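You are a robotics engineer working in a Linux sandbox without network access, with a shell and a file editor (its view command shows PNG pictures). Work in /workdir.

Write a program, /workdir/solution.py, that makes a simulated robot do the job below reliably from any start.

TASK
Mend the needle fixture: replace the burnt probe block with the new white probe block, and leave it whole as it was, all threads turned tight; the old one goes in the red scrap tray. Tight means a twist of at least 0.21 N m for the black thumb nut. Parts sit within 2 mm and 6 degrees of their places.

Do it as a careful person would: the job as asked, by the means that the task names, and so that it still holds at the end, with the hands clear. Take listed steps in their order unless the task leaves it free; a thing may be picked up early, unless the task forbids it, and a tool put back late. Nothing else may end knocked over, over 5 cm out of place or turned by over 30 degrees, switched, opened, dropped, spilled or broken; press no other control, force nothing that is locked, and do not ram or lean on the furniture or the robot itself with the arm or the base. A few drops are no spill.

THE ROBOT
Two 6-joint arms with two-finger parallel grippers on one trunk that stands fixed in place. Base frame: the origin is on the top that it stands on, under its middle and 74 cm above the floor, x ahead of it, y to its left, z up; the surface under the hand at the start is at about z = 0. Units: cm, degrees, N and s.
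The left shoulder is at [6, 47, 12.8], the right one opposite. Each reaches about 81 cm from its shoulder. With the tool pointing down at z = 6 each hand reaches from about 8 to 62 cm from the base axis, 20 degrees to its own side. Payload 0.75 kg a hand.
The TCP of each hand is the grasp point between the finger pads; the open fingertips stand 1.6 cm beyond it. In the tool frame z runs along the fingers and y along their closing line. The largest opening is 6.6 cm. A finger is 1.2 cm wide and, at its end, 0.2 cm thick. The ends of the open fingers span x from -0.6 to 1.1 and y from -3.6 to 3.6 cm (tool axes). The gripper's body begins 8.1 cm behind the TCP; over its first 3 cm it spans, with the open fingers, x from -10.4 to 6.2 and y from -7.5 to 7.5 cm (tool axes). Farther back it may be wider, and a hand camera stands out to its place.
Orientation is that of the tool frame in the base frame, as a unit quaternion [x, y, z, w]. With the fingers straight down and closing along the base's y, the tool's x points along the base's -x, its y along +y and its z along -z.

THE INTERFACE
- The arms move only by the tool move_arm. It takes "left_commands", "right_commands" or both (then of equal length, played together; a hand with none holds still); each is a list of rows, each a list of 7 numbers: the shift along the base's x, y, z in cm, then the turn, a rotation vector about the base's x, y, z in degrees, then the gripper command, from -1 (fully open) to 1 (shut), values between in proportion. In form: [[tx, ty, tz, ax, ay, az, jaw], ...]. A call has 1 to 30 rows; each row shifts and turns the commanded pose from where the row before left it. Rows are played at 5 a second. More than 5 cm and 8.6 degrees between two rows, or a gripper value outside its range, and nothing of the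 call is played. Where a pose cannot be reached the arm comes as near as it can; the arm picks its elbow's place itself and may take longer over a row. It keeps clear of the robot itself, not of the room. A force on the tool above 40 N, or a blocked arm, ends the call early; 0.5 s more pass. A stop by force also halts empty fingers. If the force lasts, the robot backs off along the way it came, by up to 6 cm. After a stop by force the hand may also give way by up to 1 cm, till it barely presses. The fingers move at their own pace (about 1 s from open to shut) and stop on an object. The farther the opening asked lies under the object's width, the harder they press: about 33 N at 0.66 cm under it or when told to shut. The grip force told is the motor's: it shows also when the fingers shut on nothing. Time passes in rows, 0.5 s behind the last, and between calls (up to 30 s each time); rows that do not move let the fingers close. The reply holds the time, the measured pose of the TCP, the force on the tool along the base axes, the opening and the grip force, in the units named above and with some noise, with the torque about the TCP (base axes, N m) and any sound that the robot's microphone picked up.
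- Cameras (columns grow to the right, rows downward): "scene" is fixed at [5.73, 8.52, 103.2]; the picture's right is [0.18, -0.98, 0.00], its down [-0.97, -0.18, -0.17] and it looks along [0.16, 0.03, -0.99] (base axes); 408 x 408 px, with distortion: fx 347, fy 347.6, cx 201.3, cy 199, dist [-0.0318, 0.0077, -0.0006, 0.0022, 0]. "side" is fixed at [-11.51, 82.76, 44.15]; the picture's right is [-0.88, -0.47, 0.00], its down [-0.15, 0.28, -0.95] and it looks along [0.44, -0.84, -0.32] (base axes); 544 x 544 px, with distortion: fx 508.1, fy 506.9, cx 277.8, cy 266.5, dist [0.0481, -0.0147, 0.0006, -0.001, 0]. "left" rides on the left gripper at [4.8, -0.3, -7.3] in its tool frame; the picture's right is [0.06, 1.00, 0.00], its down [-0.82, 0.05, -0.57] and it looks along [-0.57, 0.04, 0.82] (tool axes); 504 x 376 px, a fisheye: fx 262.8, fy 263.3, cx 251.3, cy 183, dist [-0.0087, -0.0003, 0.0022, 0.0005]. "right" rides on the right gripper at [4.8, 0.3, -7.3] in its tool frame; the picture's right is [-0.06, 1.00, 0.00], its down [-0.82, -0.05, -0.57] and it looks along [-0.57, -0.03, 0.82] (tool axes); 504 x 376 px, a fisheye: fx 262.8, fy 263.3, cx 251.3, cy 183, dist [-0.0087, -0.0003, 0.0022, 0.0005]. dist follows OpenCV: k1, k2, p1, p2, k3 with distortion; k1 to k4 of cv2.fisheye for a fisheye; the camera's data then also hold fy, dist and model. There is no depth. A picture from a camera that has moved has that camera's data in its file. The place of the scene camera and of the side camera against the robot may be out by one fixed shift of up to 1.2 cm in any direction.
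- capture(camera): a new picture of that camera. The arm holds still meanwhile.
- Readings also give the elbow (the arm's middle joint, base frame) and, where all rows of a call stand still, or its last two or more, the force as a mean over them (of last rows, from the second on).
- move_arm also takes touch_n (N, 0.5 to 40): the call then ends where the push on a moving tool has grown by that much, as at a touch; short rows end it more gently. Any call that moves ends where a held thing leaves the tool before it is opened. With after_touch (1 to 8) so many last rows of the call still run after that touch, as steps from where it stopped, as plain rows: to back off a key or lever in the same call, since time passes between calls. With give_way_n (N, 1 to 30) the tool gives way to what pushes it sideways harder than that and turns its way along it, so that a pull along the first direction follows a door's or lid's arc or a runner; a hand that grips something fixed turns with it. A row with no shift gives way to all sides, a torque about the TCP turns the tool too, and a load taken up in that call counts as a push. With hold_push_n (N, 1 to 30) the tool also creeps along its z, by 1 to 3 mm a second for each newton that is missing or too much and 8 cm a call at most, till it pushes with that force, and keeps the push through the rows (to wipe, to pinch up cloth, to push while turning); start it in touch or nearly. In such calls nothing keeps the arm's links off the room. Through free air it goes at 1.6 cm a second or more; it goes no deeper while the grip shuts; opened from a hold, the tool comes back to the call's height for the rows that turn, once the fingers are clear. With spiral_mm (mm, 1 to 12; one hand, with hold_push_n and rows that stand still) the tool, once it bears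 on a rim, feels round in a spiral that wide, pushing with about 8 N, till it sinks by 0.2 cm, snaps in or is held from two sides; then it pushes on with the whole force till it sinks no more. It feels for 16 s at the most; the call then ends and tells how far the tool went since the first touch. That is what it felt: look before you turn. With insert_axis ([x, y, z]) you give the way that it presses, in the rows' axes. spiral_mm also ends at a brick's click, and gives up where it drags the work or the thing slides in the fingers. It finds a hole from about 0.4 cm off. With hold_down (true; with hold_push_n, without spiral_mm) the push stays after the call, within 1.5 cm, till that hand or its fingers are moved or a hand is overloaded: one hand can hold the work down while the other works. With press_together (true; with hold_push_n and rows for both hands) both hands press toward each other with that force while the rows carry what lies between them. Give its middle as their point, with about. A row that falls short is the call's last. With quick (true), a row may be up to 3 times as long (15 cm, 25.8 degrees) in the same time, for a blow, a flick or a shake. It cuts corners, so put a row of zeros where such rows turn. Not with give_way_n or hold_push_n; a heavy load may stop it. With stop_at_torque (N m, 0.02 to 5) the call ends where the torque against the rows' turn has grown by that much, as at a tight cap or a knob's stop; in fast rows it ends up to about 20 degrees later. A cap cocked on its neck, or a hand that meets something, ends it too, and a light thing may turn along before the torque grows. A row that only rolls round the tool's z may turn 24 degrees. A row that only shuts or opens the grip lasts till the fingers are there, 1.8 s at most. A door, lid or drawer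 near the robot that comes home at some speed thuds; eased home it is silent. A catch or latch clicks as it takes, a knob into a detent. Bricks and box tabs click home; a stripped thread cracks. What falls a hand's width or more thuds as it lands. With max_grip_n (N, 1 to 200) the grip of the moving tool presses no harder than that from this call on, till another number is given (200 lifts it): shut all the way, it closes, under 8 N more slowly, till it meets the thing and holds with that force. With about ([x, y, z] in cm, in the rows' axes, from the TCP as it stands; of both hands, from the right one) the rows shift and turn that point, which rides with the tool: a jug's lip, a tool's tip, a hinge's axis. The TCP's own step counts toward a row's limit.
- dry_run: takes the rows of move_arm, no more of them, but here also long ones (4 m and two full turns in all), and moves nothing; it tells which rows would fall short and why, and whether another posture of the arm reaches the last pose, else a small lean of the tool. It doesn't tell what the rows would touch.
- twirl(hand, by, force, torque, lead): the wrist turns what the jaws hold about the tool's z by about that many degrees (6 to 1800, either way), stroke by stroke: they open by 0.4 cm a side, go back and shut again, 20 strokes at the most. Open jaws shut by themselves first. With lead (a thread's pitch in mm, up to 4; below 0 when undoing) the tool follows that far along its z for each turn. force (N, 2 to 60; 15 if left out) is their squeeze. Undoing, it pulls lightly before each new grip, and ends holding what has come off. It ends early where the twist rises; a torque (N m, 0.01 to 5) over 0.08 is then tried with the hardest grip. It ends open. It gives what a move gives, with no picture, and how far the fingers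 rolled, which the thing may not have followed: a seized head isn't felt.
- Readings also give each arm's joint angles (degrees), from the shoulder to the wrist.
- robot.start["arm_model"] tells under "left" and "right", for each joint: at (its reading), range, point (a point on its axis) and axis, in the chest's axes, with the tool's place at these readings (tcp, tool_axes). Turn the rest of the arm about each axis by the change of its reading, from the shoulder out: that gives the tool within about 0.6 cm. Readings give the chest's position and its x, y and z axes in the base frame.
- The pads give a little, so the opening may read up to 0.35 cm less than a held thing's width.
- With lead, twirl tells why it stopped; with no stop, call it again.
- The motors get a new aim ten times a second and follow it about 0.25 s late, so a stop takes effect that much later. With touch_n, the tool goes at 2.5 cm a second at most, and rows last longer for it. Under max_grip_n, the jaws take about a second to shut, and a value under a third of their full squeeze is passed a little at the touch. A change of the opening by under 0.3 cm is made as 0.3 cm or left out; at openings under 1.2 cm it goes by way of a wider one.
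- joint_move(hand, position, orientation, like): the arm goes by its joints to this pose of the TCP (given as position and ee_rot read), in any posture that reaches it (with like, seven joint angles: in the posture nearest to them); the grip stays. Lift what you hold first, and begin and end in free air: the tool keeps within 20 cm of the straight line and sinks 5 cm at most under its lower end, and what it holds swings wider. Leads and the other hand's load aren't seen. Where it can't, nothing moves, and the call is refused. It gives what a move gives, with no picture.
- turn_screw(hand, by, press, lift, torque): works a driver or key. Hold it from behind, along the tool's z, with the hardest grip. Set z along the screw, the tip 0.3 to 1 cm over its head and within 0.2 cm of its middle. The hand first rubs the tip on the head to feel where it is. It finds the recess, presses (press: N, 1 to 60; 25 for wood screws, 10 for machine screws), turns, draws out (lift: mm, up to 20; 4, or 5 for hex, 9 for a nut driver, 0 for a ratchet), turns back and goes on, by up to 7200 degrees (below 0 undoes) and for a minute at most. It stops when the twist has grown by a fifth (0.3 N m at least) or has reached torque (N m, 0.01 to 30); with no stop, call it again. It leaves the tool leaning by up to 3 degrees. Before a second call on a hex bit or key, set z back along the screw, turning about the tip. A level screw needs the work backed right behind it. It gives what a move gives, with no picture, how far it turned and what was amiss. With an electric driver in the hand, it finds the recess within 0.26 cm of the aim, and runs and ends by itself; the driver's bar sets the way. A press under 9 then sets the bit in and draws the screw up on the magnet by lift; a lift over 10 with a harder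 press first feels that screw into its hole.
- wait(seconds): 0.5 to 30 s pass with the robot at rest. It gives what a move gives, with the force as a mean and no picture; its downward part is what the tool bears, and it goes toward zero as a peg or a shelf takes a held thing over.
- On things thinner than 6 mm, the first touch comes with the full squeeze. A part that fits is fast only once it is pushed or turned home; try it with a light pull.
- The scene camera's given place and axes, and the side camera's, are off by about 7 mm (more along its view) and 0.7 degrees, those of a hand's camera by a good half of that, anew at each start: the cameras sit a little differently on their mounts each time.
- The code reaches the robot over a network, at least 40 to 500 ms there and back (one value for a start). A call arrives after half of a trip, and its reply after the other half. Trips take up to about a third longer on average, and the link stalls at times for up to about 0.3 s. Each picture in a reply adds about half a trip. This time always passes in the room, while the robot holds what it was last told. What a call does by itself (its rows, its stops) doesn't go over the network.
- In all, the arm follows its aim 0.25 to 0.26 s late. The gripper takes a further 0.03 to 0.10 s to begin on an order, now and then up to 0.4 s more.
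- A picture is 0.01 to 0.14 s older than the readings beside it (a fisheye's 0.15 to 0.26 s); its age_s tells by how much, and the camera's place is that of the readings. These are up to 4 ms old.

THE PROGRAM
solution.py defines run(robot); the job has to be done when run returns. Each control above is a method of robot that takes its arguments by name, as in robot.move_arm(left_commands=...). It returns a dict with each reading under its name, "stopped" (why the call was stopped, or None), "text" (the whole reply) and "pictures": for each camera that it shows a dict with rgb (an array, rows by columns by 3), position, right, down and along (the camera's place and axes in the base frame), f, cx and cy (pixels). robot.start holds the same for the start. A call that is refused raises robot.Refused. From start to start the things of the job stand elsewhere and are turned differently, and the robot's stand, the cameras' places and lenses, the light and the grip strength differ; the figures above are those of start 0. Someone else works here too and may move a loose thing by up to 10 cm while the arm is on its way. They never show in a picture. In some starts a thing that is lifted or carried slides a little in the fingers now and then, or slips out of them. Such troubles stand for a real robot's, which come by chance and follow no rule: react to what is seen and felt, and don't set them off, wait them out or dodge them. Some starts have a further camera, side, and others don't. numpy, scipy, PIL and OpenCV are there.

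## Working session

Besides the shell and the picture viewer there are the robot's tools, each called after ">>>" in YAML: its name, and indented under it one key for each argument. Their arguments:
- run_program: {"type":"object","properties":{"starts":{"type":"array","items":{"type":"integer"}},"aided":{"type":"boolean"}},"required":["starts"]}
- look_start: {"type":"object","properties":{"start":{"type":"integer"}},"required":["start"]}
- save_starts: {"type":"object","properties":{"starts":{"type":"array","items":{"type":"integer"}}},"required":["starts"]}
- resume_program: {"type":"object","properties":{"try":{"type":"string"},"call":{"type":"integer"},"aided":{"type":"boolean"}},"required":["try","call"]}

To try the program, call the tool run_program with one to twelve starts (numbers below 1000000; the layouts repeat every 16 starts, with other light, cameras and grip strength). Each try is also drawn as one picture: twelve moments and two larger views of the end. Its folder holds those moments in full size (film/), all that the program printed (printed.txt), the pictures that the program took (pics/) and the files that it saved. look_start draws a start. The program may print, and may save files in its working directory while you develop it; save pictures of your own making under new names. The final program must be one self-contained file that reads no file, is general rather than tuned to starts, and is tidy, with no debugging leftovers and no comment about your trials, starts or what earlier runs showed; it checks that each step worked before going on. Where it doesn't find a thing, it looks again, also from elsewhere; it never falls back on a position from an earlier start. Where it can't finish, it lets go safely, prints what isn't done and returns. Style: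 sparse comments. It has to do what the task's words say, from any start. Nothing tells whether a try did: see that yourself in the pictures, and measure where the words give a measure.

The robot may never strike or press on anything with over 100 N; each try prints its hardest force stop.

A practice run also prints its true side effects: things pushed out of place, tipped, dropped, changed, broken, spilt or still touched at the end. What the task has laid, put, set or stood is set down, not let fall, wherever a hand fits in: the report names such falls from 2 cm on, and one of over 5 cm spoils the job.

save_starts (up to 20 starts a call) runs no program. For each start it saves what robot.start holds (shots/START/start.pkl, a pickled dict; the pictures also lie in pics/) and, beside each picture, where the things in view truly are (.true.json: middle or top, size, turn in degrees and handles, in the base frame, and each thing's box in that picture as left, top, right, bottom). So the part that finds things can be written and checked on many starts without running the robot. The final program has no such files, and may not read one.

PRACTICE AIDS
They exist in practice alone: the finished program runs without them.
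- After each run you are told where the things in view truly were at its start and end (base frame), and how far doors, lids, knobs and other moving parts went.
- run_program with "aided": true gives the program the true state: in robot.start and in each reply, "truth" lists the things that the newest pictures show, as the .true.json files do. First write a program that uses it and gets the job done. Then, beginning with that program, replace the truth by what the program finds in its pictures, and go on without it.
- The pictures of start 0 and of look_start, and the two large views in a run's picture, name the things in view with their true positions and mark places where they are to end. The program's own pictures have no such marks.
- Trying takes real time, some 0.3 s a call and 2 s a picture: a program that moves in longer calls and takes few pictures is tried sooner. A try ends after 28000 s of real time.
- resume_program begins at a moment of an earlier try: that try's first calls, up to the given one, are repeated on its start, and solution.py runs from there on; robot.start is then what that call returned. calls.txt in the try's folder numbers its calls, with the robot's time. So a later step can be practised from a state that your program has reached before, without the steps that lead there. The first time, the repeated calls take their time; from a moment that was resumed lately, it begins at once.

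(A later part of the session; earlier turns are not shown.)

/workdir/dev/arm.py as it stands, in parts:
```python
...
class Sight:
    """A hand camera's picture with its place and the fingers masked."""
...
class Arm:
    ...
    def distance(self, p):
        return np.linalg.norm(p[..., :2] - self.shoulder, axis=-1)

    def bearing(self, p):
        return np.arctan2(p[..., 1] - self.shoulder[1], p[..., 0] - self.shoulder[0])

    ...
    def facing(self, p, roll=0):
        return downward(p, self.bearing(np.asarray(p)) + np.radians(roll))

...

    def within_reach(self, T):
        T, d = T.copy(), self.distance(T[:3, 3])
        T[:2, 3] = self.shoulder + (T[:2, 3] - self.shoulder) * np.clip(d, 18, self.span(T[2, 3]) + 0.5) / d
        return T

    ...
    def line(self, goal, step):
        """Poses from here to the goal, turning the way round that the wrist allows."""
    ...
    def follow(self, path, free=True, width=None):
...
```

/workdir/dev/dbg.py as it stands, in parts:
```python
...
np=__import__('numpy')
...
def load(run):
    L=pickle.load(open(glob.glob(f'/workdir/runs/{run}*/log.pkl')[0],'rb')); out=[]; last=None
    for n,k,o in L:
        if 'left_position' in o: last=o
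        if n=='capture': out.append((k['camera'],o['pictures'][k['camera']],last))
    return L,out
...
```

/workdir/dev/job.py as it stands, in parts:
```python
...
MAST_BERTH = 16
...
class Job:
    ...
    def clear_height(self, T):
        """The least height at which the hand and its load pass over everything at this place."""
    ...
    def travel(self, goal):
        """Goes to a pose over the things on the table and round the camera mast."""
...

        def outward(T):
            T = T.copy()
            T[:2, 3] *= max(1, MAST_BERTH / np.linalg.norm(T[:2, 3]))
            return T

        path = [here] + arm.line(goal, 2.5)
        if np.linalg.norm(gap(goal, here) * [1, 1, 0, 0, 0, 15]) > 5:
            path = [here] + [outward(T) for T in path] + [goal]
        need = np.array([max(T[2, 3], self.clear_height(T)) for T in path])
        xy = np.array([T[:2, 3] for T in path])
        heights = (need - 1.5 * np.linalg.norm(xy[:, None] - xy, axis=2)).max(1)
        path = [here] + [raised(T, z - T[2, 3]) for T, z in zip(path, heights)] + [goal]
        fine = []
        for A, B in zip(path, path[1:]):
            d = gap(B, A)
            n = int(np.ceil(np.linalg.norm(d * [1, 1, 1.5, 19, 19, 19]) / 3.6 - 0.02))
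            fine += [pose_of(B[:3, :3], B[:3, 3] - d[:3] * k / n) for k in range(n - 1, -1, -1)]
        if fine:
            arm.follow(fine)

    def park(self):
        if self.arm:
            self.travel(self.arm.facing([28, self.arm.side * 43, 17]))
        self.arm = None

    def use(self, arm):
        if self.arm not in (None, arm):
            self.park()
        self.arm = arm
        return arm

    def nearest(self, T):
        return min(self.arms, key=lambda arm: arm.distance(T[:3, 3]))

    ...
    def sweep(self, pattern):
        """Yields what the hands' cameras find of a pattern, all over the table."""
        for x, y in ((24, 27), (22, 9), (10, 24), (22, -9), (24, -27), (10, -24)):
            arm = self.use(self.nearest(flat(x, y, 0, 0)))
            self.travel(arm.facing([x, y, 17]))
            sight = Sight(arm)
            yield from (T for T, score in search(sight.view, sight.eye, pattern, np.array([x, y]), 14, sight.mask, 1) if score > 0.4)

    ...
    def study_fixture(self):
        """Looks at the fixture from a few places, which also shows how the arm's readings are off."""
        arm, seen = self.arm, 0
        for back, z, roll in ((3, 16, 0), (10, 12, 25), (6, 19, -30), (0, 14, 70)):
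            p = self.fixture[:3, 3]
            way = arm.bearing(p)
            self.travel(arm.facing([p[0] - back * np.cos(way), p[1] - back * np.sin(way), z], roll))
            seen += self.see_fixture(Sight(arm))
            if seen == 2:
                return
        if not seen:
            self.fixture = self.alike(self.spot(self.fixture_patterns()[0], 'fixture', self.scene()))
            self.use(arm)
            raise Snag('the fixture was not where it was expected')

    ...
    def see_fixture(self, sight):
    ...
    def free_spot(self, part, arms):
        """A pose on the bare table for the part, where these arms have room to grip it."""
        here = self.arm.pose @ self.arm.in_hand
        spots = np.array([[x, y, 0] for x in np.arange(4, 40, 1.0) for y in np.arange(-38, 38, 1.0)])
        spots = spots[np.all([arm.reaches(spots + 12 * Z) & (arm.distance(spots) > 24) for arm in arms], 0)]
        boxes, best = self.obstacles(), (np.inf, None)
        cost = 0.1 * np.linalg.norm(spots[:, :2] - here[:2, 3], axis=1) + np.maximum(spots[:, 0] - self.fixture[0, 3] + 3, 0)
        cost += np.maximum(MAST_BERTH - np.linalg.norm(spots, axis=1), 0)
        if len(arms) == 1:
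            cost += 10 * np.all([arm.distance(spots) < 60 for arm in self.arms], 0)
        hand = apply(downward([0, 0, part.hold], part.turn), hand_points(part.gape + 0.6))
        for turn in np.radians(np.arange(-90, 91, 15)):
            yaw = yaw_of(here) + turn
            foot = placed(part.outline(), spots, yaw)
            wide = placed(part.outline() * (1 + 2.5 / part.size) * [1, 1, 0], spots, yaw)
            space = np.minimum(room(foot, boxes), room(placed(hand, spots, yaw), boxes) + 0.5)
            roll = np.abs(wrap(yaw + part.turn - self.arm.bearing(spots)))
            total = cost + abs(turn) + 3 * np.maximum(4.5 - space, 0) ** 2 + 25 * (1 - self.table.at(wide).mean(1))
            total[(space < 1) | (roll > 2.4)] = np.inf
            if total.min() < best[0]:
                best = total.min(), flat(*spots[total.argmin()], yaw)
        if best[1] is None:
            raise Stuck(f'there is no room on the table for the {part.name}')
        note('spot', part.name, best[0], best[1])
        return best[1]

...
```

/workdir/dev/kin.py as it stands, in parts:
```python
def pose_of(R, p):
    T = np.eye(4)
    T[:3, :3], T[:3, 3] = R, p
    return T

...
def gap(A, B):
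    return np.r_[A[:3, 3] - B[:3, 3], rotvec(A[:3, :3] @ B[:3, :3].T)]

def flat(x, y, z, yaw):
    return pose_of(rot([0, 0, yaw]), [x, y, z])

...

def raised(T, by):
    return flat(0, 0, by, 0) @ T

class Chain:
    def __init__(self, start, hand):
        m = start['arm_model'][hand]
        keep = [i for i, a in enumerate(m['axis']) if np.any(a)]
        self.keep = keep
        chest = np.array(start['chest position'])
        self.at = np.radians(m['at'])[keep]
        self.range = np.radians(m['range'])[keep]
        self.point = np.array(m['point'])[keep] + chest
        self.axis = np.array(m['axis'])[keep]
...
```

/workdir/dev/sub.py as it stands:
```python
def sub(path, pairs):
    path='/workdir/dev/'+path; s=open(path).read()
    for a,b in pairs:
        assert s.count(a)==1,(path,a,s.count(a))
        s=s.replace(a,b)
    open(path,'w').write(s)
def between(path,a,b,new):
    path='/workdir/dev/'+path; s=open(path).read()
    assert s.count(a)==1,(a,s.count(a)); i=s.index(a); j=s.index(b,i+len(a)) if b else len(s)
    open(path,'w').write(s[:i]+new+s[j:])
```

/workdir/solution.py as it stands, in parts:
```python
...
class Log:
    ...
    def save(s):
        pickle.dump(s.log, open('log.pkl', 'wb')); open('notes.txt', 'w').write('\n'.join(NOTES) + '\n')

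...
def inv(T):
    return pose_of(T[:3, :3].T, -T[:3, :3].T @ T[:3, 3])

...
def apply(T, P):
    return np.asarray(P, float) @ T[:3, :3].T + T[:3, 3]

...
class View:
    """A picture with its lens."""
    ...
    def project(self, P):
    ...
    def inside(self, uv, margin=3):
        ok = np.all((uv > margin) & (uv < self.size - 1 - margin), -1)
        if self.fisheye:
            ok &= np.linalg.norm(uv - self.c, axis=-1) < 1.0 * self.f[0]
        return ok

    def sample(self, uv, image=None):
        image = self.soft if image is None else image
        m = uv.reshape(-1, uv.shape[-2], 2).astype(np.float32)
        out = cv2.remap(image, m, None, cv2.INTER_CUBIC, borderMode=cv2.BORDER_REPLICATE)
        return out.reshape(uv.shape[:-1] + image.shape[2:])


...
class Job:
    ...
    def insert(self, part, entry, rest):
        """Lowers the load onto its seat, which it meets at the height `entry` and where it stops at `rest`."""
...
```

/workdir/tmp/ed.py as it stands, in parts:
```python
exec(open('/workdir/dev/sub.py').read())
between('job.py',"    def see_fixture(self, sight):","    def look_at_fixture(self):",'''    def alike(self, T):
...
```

View /workdir/tmp/a.png

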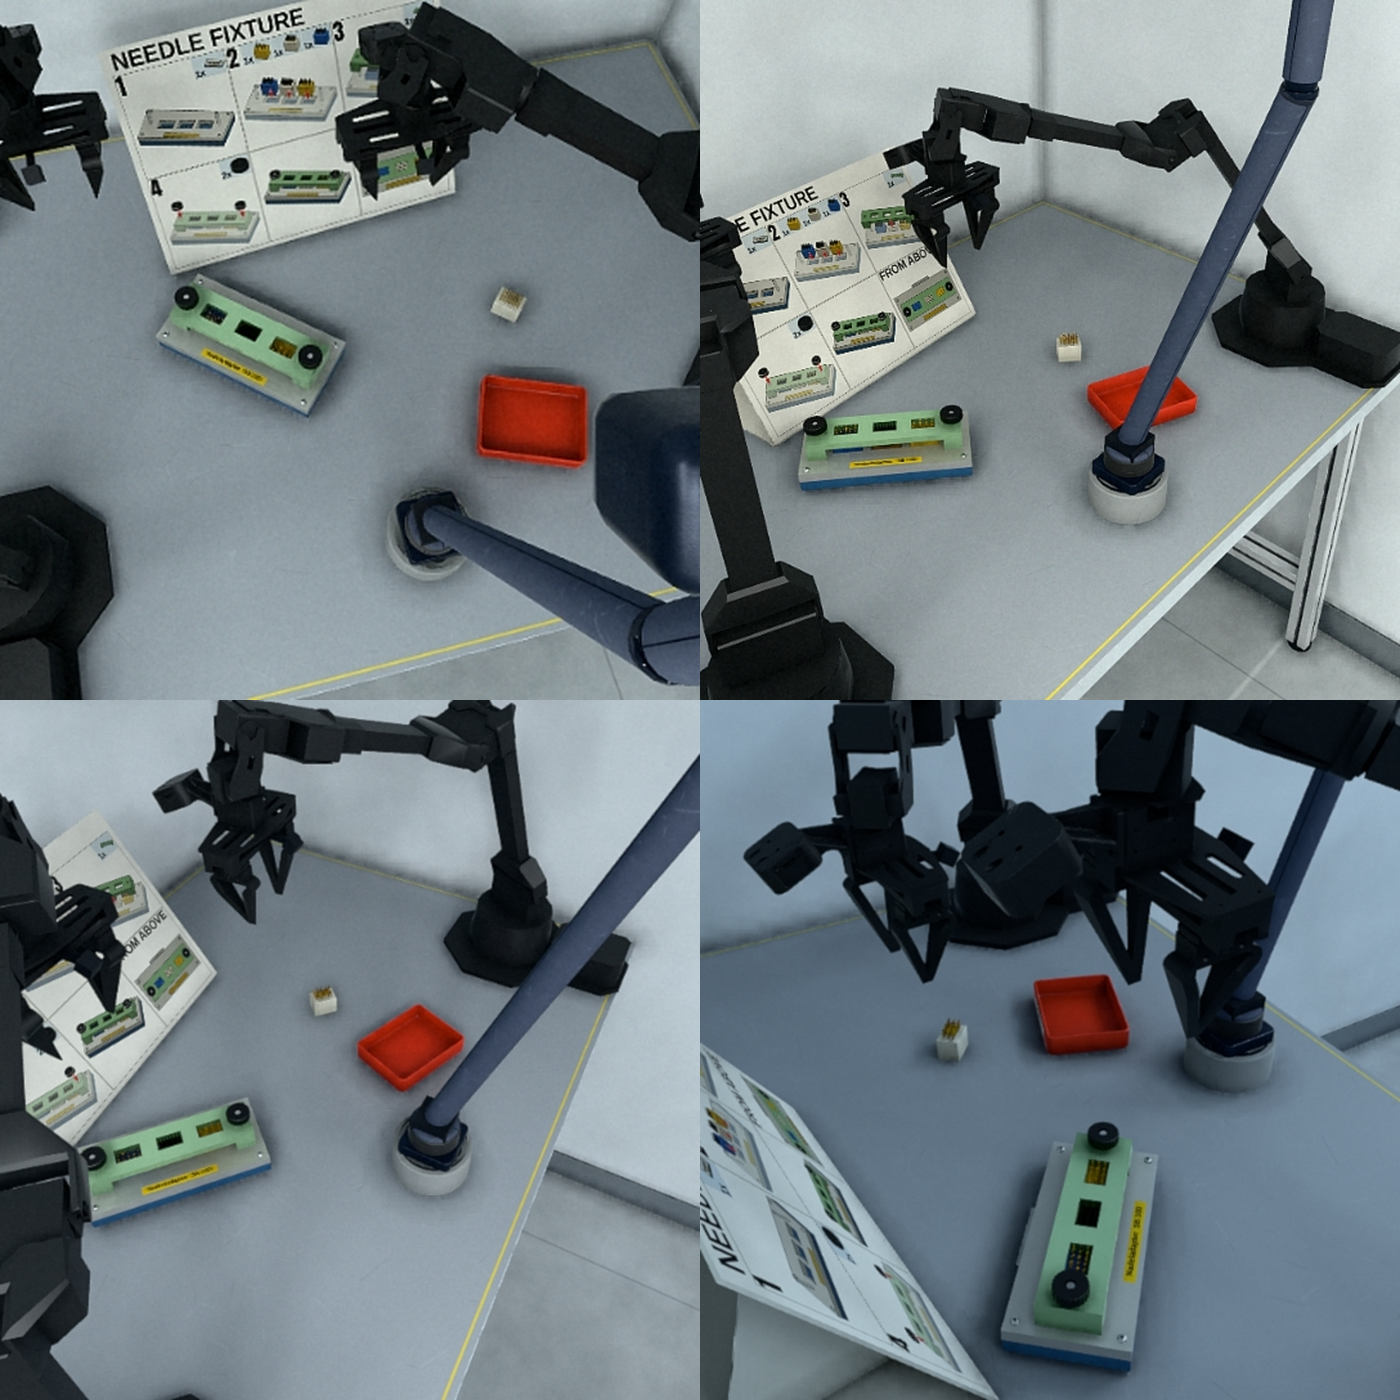

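```bash
cd /workdir && cat dev/dbg.py | head -60; cat > tmp/walls.py <<'E'
import sys,pickle
sys.path.insert(0,'/workdir')
from solution import *
from PIL import Image
tiles=[]
for s in range(16):
    acc=None
    for k in (s,s+16,s+32,s+48):
        try: st=pickle.load(open(f'/workdir/shots/{k}/start.pkl','rb'))
        except: continue
        v=View(st['pictures']['scene'])
        xs=np.arange(80,-30,-0.5); ys=np.arange(85,-85,-0.5)
        P=np.stack(np.meshgrid(xs,ys,[0],indexing='ij'),-1)[:,:,0]
        Q=apply(inv(v.given),P); uv=v.project(Q); ok=v.inside(uv,1)&(Q[...,2]>1)
        im=v.sample(uv,v.rgb)*ok[...,None]
        if acc is None: acc=im
        else: acc=np.where((acc.sum(2)==0)[...,None],im,acc)
    acc=np.clip(acc,0,255).astype(np.uint8).copy()
    for y in (47,-47): cv2.circle(acc,(int((85-y)*2),int((80-6)*2)),20,(255,0,0),1)
    cv2.putText(acc,str(s),(3,15),0,0.6,(255,255,0),2)
    tiles.append(acc)
Image.fromarray(np.vstack([np.hstack(tiles[i:i+4]) for i in range(0,16,4)])).save('/workdir/tmp/a.png')
E
python3 tmp/walls.py
```

```text
import cv2,sys,glob,json,os
np=__import__('numpy')
for _f in ('base','kin','vis'): exec(open(f'/workdir/dev/{_f}.py').read())
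np.set_printoptions(precision=2,suppress=True,linewidth=200)
def reading(o, h):
    return pose_of(Rot.from_quat(o[h + '_ee_rot']).as_matrix(), o[h + '_position'])
def load(run):
    L=pickle.load(open(glob.glob(f'/workdir/runs/{run}*/log.pkl')[0],'rb')); out=[]; last=None
    for n,k,o in L:
        if 'left_position' in o: last=o
        if n=='capture': out.append((k['camera'],o['pictures'][k['camera']],last))
    return L,out
def draw(view,items,f=3,crop=None,g=.8,mask=None):
    im=((view.rgb[...,::-1]/255)**g*255).astype(np.uint8)
    im=cv2.resize(im,None,fx=f,fy=f,interpolation=cv2.INTER_CUBIC)
    if mask is not None:
        cs,_=cv2.findContours(cv2.resize(mask,None,fx=f,fy=f),cv2.RETR_LIST,cv2.CHAIN_APPROX_NONE); cv2.drawContours(im,cs,-1,(255,255,0),1)
    for shape,T,*rest in items:
        E,uv,n=seen_edges(view,shape,T,*rest)
        if not len(E): continue
        off,st=find_steps(view,E,uv,n,2)
        for p,o,s in zip(uv,off,st):
            q=((p+.5)*f-.5)
            cv2.circle(im,(int(q[0]*16),int(q[1]*16)),20,(255,0,255) if abs(o)<1 and s>3 else (0,0,255),-1,cv2.LINE_AA,4)
    if crop: im=im[int(crop[1]*f):int(crop[3]*f),int(crop[0]*f):int(crop[2]*f)]
    return im
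def grid(ims,n):
    h=max(i.shape[0] for i in ims); w=max(i.shape[1] for i in ims)
    ims=[cv2.copyMakeBorder(i,0,h-i.shape[0],0,w-i.shape[1],0) for i in ims]
    ims+= [0*ims[0]]*(-len(ims)%n)
    return np.vstack([np.hstack(ims[i:i+n]) for i in range(0,len(ims),n)])
def deg(g):
    g=np.array(g,float); g[...,3:]*=57.296; return g
class Fixed(Shape):
    def __init__(s,sh):
        t=sh.table(); s.t=np.c_[t[:,:17],np.arange(len(t))]; s.boxes=sh.boxes
    def table(s): return s.t
def refine_dims(make,D,free,obs,sig,iters=4,reach=(5,3,2,2,2,2)):
    """obs: dicts with v,m,f (Fit), optional others"""
    D={k:v+(1e-3*np.sin(i*7.7+1) if k in free else 0) for i,(k,v) in enumerate(D.items())}
    for it in range(iters):
        base=Fixed(make(D)); dP=[(make({**D,k:D[k]+1e-6}).table()[:,:3]-base.t[:,:3])/1e-6 for k in free]
        H=np.eye(len(free))*1e-1; b=np.zeros(len(free)); res=[]
        for o in obs:
            oth=o.get('others',())
            o['f']=fit(o['v'],base,o['f'].pose,sig,o['m'],oth,reaches=(3,2)); T=o['f'].pose
            E,uv,n=seen_edges(o['v'],base,T,o['m'],oth)
            if len(E)<8: continue
            off,st=find_steps(o['v'],E,uv,n,reach[it]); i=E[:,17].astype(int)
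            w=E[:,16]*np.clip((st-2)/6,0,1)/(1+(off/(reach[it]*.35))**2)**2
            J=edge_slopes(o['v'],T,E[:,:3],n,np.zeros(3)); JD=np.stack([(J[:,:3]*d[i]).sum(1) for d in dP],1)
            A=J.T@(w[:,None]*J)+np.diag(1/np.square(sig)); B=JD.T@(w[:,None]*J); Ai=np.linalg.inv(A)
            H+=JD.T@(w[:,None]*JD)-B@Ai@B.T; b+=JD.T@(w*off)-B@Ai@(J.T@(w*off)); res+=list(off[st>3])
        d=np.linalg.solve(H,b)
        for k,x in zip(free,d): D[k]+=x
        print(it,round(np.median(np.abs(res)),3),{k:round(float(D[k]),3) for k in free})
    return D
```

View /workdir/tmp/a.png

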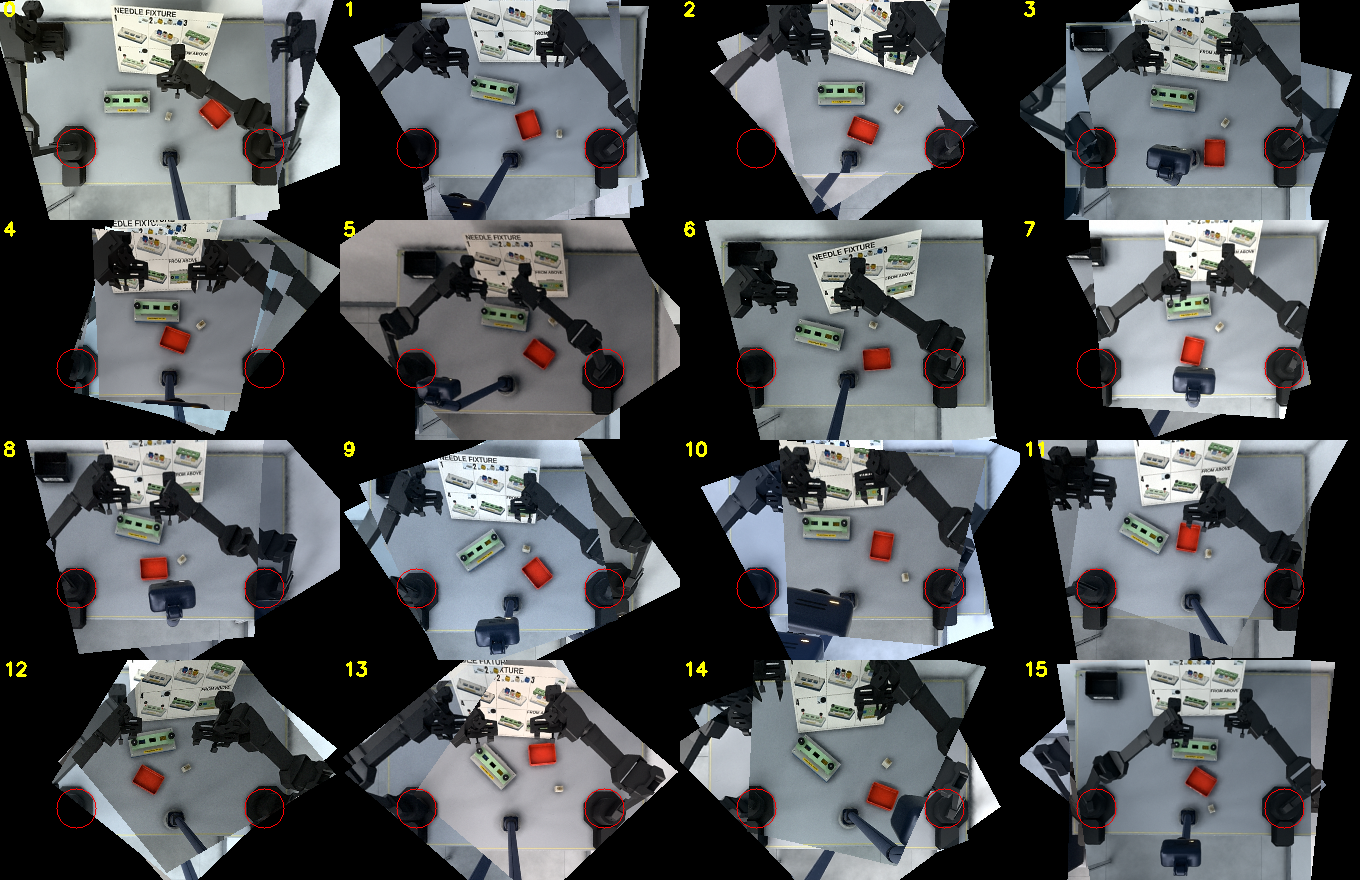

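```bash
cd /workdir && for f in $(grep -l "left the tool" runs/*/notes.txt runs/0[01]*/printed.txt 2>/dev/null); do echo "== $f"; grep -B5 -A2 "left the tool" $f | cut -c1-200; done | head -120
```

```text
== runs/022_start60/notes.txt
MARK 7 call 211
[211 368] ===== put the plate back
[214 374] loose guide plate 0 212 0.96 [  3.96  22.11   0.06 -80.41   0.34]
[217 378] loose guide plate 0 215 0.96 [  3.95  22.08   0.07 -80.34   0.09]
[220 382] loose guide plate 0 215 0.97 [  3.96  22.07   0.   -80.27   0.09]
[222 386] SNAG stopped in row 4 (left hand): the held thing left the tool; the commanded pose is now the measured one
      truth needl[38.0, 10.9, 3.5]-80/0 white[37.7, 10.8, 3.9]100/0 green[4.1, 22.2, 1.3]-81/0 black[33.8, 32.2, 0.8]-69/0 black[23.0, 24.9, 0.8]-86/0 burnt[19.1, 12.6, 2.5]-120/0
[227 391] loose guide plate 0.77 230 1.00 [  4.21  22.29   0.07 -81.01   0.15]
== runs/022_start64/notes.txt
[310 668] turned False [-1.1  1.7 -4. ] 0.02 2.89 -159.66
      truth needl[27.7, 20.6, 3.5]-89/0 white[27.4, 20.6, 3.9]-89/0 green[27.3, 20.6, 4.3]-89/0 black[27.1, 29.4, 6.4]126/0 black[11.9, 13.2, 0.8]-51/0 burnt[22.4, -22.0, 2.5]-137/0
[314 675] see 98 1.00 [-0.    0.01  0.   -0.05 -0.01 -0.  ] [ 27.19  20.4   -0.01 -88.72   0.05] [0.02 0.02 0.03]
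[314 675] seated 62 0.91 [-0.04  0.03 -0.03 -0.   -0.   -0.  ]
[315 678] centre [-0.05  0.06 -0.1  -0.12  0.03  0.23] [0.16 0.82 0.32 0.1  0.1  0.08]
[316 683] SNAG stopped in row 18 (left hand): the held thing left the tool; the commanded pose is now the measured one
      truth needl[28.6, 20.3, 3.5]-94/0 white[28.3, 20.4, 3.9]-94/0 green[28.2, 20.4, 4.3]-94/0 black[28.9, 29.2, 6.4]67/0 black[11.9, 13.2, 0.8]-51/0 burnt[22.4, -22.0, 2.5]-137/0
[322 695] SEE FAILED 61 0.49
== runs/022_start66/notes.txt
MARK 7 call 229
[229 452] ===== put the plate back
[232 458] loose guide plate 0 200 0.89 [  17.96   23.91   -0.04 -105.69    0.44]
[236 465] loose guide plate 0 208 0.95 [  18.02   23.96   -0.09 -105.4     0.21]
[239 469] loose guide plate 0 209 0.97 [  18.05   23.98   -0.07 -105.41    0.2 ]
[241 474] SNAG stopped in row 4 (left hand): the held thing left the tool; the commanded pose is now the measured one
      truth needl[31.6, 3.8, 3.5]-90/0 white[31.3, 3.8, 3.9]90/0 green[17.8, 23.9, 1.3]-105/0 black[27.6, 24.9, 0.8]-76/0 black[28.3, -17.9, 0.8]-91/0 burnt[13.6, -5.9, 2.5]-112/0
[246 482] loose guide plate 0.75 225 0.98 [  18.14   23.82   -0.08 -105.      0.12]
== runs/022_start67/notes.txt
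[142 292] see 149 0.91 [-0.08 -0.05  0.65  0.22 -0.32 -0.  ] [43.04 37.69 -0.65 -7.79  0.37] [0.02 0.02 0.05]
[144 294] see 118 0.89 [ 0.11  0.4   0.53  0.21 -0.31  0.13] [43.   37.3  -0.55 -7.96  0.36] [0.03 0.03 0.05]
[145 294] see 118 0.89 [ 0.04  0.18  0.45  0.2  -0.31  0.07] [43.06 37.32 -0.47 -7.99  0.35] [0.03 0.03 0.05]
[145 294] seated 61 0.90 [-0.07 -0.    0.76  0.   -0.   -0.  ]
[146 296] centre [ 0.07  0.   -0.03  0.19  0.05 -0.11] [0.12 1.24 0.32 0.09 0.2  0.09]
[147 299] SNAG stopped in row 6 (left hand): the held thing left the tool; the commanded pose is now the measured one
      truth needl[29.9, 7.5, 3.5]-95/0 white[16.4, -7.9, 2.1]-51/0 green[29.5, 7.5, 4.3]-95/0 black[30.3, 16.3, 7.1]-179/0 black[28.7, -1.3, 6.4]-95/0 burnt[29.5, 7.6, 3.9]-95/0
== runs/022_start70/notes.txt
[153 309] see 207 0.97 [-0.   -0.02  0.01  0.09 -0.01 -0.  ] [  22.68   13.65   -0.01 -104.      0.09] [0.03 0.01 0.02]
[155 311] see 177 1.00 [ 0.07  0.05 -0.   -0.03  0.14  0.03] [  22.64   13.63    0.   -104.02    0.14] [0.03 0.01 0.02]
[157 312] see 173 1.00 [ 0.06  0.03  0.02 -0.1   0.26  0.02] [  22.63   13.63   -0.02 -104.03    0.27] [0.02 0.01 0.01]
[160 317] lift 0.81 [ 0.6 -0.5 -5.3]
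[161 318] lift 1.69 [-0.2 -0.2 -6. ]
[162 320] SNAG stopped in row 4 (left hand): the held thing left the tool; the commanded pose is now the measured one
      truth needl[22.1, 13.4, 3.5]-104/0 white[21.6, -6.9, 2.1]22/0 green[21.8, 13.4, 4.3]-104/0 black[9.2, 22.7, 0.8]-44/0 black[3.1, 17.9, 0.8]-157/0 burnt[21.8, 13.5, 3.9]-104/0
[168 326] see 204 0.96 [ 0.06  0.02 -0.01 -0.09  0.27  0.  ] [  22.67   13.64    0.01 -103.92    0.27] [0.03 0.01 0.02]
== runs/023_start64/notes.txt
[233 497] ===== put the plate back
[236 503] loose guide plate 0 206 0.90 [  3.98  20.12   0.05 -89.83   0.71]
[239 509] loose guide plate 0 225 0.99 [  4.    19.99  -0.03 -89.81   0.28]
[241 512] loose guide plate 0 216 0.98 [  4.    19.98  -0.02 -89.66   0.32]
[244 517] held 205 0.98 [-0.08 -0.01 -0.05 -0.   -0.15 -0.03]
[245 521] SNAG stopped in row 7 (left hand): the held thing left the tool; the commanded pose is now the measured one
      truth needl[28.0, 20.5, 3.5]-90/0 white[27.6, 20.5, 3.9]-90/0 green[14.3, 19.3, 1.3]-72/0 black[12.0, 23.1, 0.8]-32/0 black[11.7, 13.6, 0.8]-23/0 burnt[22.5, -22.3, 2.5]-136/0
[250 528] loose guide plate 0.56 132 0.79 [ 15.8   14.51  -0.07 -71.82   0.38]
== runs/012_start2/printed.txt
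   truth [('white pro', [24.2, -23.4, 2.1], 140.0, 0), ('green gui', [31.3, 3.9, 4.3], -90.0, 0), ('black thu', [29.5, 26.5, 0.8], 30.0, 0), ('black thu', [31.3, -4.9, 6.4], -90.0, 0), ('burnt pro', [
see 487 1.0 innov [ 0.13 -0.47 -0.08 -0.52  0.83 -0.13] F [31.19  3.93  0.  ] [  0.03   0.   -91.68]
see 626 0.94 innov [-0.1   0.06  0.05 -0.2   0.07 -0.02] F [31.24  3.87 -0.01] [  0.1    0.06 -91.09]
see 525 0.95 innov [-0.07 -0.02  0.   -0.07 -0.14 -0.01] F [31.24  3.87  0.  ] [ -0.04   0.11 -90.9 ]
at 2 161.7 tcp [8.8  0.05 7.57] z [0.13 0.48] j6 -159.7 F [0.2, 1.4, 1.8] [-0.1, 0.04, 0.04] w 4.19 0.1 
turn 164.1 tcp [10.29  1.16  7.34] z [1.91 0.55] j6 -65.5 F [1.4, -3.0, 0.0] [-0.09, 0.04, -0.05] w 0.74 1.2 ['stopped in row 7 (right hand): the held thing left the tool; the commanded pose is now th
see 74 0.31 innov [ 0.79 -0.51 -0.41  0.91 -0.34  1.1 ] F [30.57  4.43  0.22] [ -0.8   -0.35 -91.29]
STOP right None int angles: [57.3, 29.3, 0.0, 77.4, -0.5, 70.3, -173.7]
--
see 124 0.61 innov [-0.46  0.46  0.22  0.04 -0.11 -0.01] F [31.04  4.05 -0.19] [ -0.1    0.05 -91.23]
at 1 181.9 tcp [ 8.77 -0.03  7.75] z [0.07 0.  ] j6 -162.8 F [-0.1, 0.4, 0.9] [0.07, -0.02, -0.06] w 4.22 0.0 
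turn 186.7 tcp [9.23 0.22 7.69] z [0.52 1.19] j6 157.8 F [-3.0, -6.2, 0.9] [0.11, -0.05, 0.0] w 0.0 15.8 
see 38 0.15 innov [-0.4  -0.45  0.87 -0.12 -0.13 -0.12] F [31.41  4.51 -0.73] [ -0.01   0.16 -91.07]
at 3 196.5 tcp [9.54 1.39 8.09] z [0.41 1.07] j6 -154.7 F [11.8, -20.6, 14.9] [-0.3, -0.05, 0.08] w 4.46 8.2 
turn 199.6 tcp [ 6.04 -2.68  8.14] z [-6.31 -0.98] j6 -56.3 F [-3.1, -0.3, 4.6] [0.08, -0.05, -0.04] w 0.43 4.3 ['stopped in row 7 (right hand): the held thing left the tool; the commanded pose is now
see 39 0.17 innov [-0.73  0.31  0.71 -0.13 -0.05 -0.48] F [32.06  4.15 -0.61] [  0.03   0.12 -90.75]
STOP right None oint angles: [61.5, 33.5, 0.0, 69.5, 3.1, 78.3, -173.4]
```

```bash
cd /workdir && cp -r dev /workdir/tmp/dev_023 && cat > tmp/ed1.py <<'E'
exec(open('/workdir/dev/sub.py').read())
sub('kin.py',[('''def raised(T, by):
    return flat(0, 0, by, 0) @ T
''','''def raised(T, by):
    return flat(0, 0, by, 0) @ T

def stepped(path):
    """The poses after the first, with more put in where they lie far apart."""
    poses = []
    for A, B in zip(path, path[1:]):
        d = gap(B, A)
        n = int(np.ceil(np.linalg.norm(d * [1, 1, 1.5, 19, 19, 19]) / 3.6 - 0.02))
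        poses += [pose_of(B[:3, :3], B[:3, 3] - d[:3] * k / n) for k in range(n - 1, -1, -1)]
    return poses
''')])
sub('arm.py',[('''    def within_reach(self, T):
''','''    def cramp(self, p):
        """By how much a place is so near that the upper arm would lean out over the side of its base."""
        aside = np.maximum(np.abs(np.sin(self.bearing(p))), 0.1)
        return np.maximum(5.8 + np.sqrt(30 ** 2 - (23.2 - p[..., 2]) ** 2) - 6 / aside - self.distance(p), 0)

    def eased(self, T, most=4.0, rise=0.0):
        """The pose moved away from the shoulder, so that the upper arm stays clear of a wall beside it."""
        p = T[:3, 3]
        return flat(*(p[:2] - self.shoulder) * min(self.cramp(p + rise * Z), most) / self.distance(p), 0, 0) @ T

    def within_reach(self, T):
''')])
between('job.py','''        def outward(T):''','''    def park(self):''','''        def outward(T):
            T = arm.eased(T, 20, max(12 - T[2, 3], 0))
            T[:2, 3] *= max(1, MAST_BERTH / np.linalg.norm(T[:2, 3]))
            return T

        path = [here] + arm.line(goal, 2.5)
        if np.linalg.norm(gap(goal, here) * [1, 1, 0, 0, 0, 15]) > 5:
            path = [here] + stepped([here] + [outward(T) for T in path[1:]] + [goal])
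        need = np.array([max(T[2, 3], self.clear_height(T)) for T in path])
        xy = np.array([T[:2, 3] for T in path])
        heights = (need - 1.5 * np.linalg.norm(xy[:, None] - xy, axis=2)).max(1)
        path = stepped([here] + [raised(T, z - T[2, 3]) for T, z in zip(path, heights)] + [goal])
        if path:
            arm.follow(path)

    def look_from(self, p, roll=0):
        self.travel(self.arm.eased(self.arm.facing(p, roll)))
        return Sight(self.arm)

''')
sub('job.py',[
('''            arm = self.use(self.nearest(flat(x, y, 0, 0)))
            self.travel(arm.facing([x, y, 17]))
            sight = Sight(arm)
''','''            self.use(self.nearest(flat(x, y, 0, 0)))
            sight = self.look_from([x, y, 17])
'''),
('(22, 9), (10, 24), (22, -9), (24, -27), (10, -24))','(22, 9), (10, 21), (22, -9), (24, -27), (10, -21))'),
('''            self.travel(arm.facing([p[0] - back * np.cos(way), p[1] - back * np.sin(way), z], roll))
            seen += self.see_fixture(Sight(arm))
''','''            seen += self.see_fixture(self.look_from([p[0] - back * np.cos(way), p[1] - back * np.sin(way), z], roll))
'''),
('''        cost += np.maximum(MAST_BERTH - np.linalg.norm(spots, axis=1), 0)
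''','''        cost += np.maximum(MAST_BERTH - np.linalg.norm(spots, axis=1), 0) + 2 * self.arm.cramp(spots + 11 * Z)
'''),
])
E
python3 tmp/ed1.py; cat dev/sub.py; sed -n '/def travel/,/def park/p' dev/job.py; cat dev/rp.py
```

```text
def sub(path, pairs):
    path='/workdir/dev/'+path; s=open(path).read()
    for a,b in pairs:
        assert s.count(a)==1,(path,a,s.count(a))
        s=s.replace(a,b)
    open(path,'w').write(s)
def between(path,a,b,new):
    path='/workdir/dev/'+path; s=open(path).read()
    assert s.count(a)==1,(a,s.count(a)); i=s.index(a); j=s.index(b,i+len(a)) if b else len(s)
    open(path,'w').write(s[:i]+new+s[j:])
    def travel(self, goal):
        """Goes to a pose over the things on the table and round the camera mast."""
        arm = self.arm
        goal, here = arm.within_reach(goal), arm.pose

        def outward(T):
            T = arm.eased(T, 20, max(12 - T[2, 3], 0))
            T[:2, 3] *= max(1, MAST_BERTH / np.linalg.norm(T[:2, 3]))
            return T

        path = [here] + arm.line(goal, 2.5)
        if np.linalg.norm(gap(goal, here) * [1, 1, 0, 0, 0, 15]) > 5:
            path = [here] + stepped([here] + [outward(T) for T in path[1:]] + [goal])
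        need = np.array([max(T[2, 3], self.clear_height(T)) for T in path])
        xy = np.array([T[:2, 3] for T in path])
        heights = (need - 1.5 * np.linalg.norm(xy[:, None] - xy, axis=2)).max(1)
        path = stepped([here] + [raised(T, z - T[2, 3]) for T, z in zip(path, heights)] + [goal])
        if path:
            arm.follow(path)

    def look_from(self, p, roll=0):
        self.travel(self.arm.eased(self.arm.facing(p, roll)))
        return Sight(self.arm)

    def park(self):
# replay a run through its own solution.py, spying on a Job method
import sys, glob, pickle, io, contextlib, numpy as np
class Done(Exception): pass
class Rep:
    before=0
    class Refused(Exception): pass
    def __init__(s,L): s.L=L; s.start=s.last=L[0][2]; s.log=[0]
    def __getattr__(s,name):
        if name.startswith('__'): raise AttributeError(name)
        def f(**k):
            if len(s.log)>=len(s.L): raise Done
            n,k0,o=s.L[len(s.log)]; assert n==name,(n,name,len(s.log))
            s.log.append(0)
            if 'left_position' in o: s.last=o
            return o
        return f
def replay(run,hook):
    d=glob.glob(f'/workdir/runs/{run}')[0]; G={}
    exec(open(d+'/solution.py').read(),G)
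    L=pickle.load(open(d+'/log.pkl','rb')); r=G['LINK'][0]=Rep(L); job=G['Job'](r); hook(job,r,G)
    with contextlib.redirect_stdout(io.StringIO()):
        try:
            for name,step,*a in job.steps():
                if not job.attempt(step,*a): break
        except Done: pass
    return job
```

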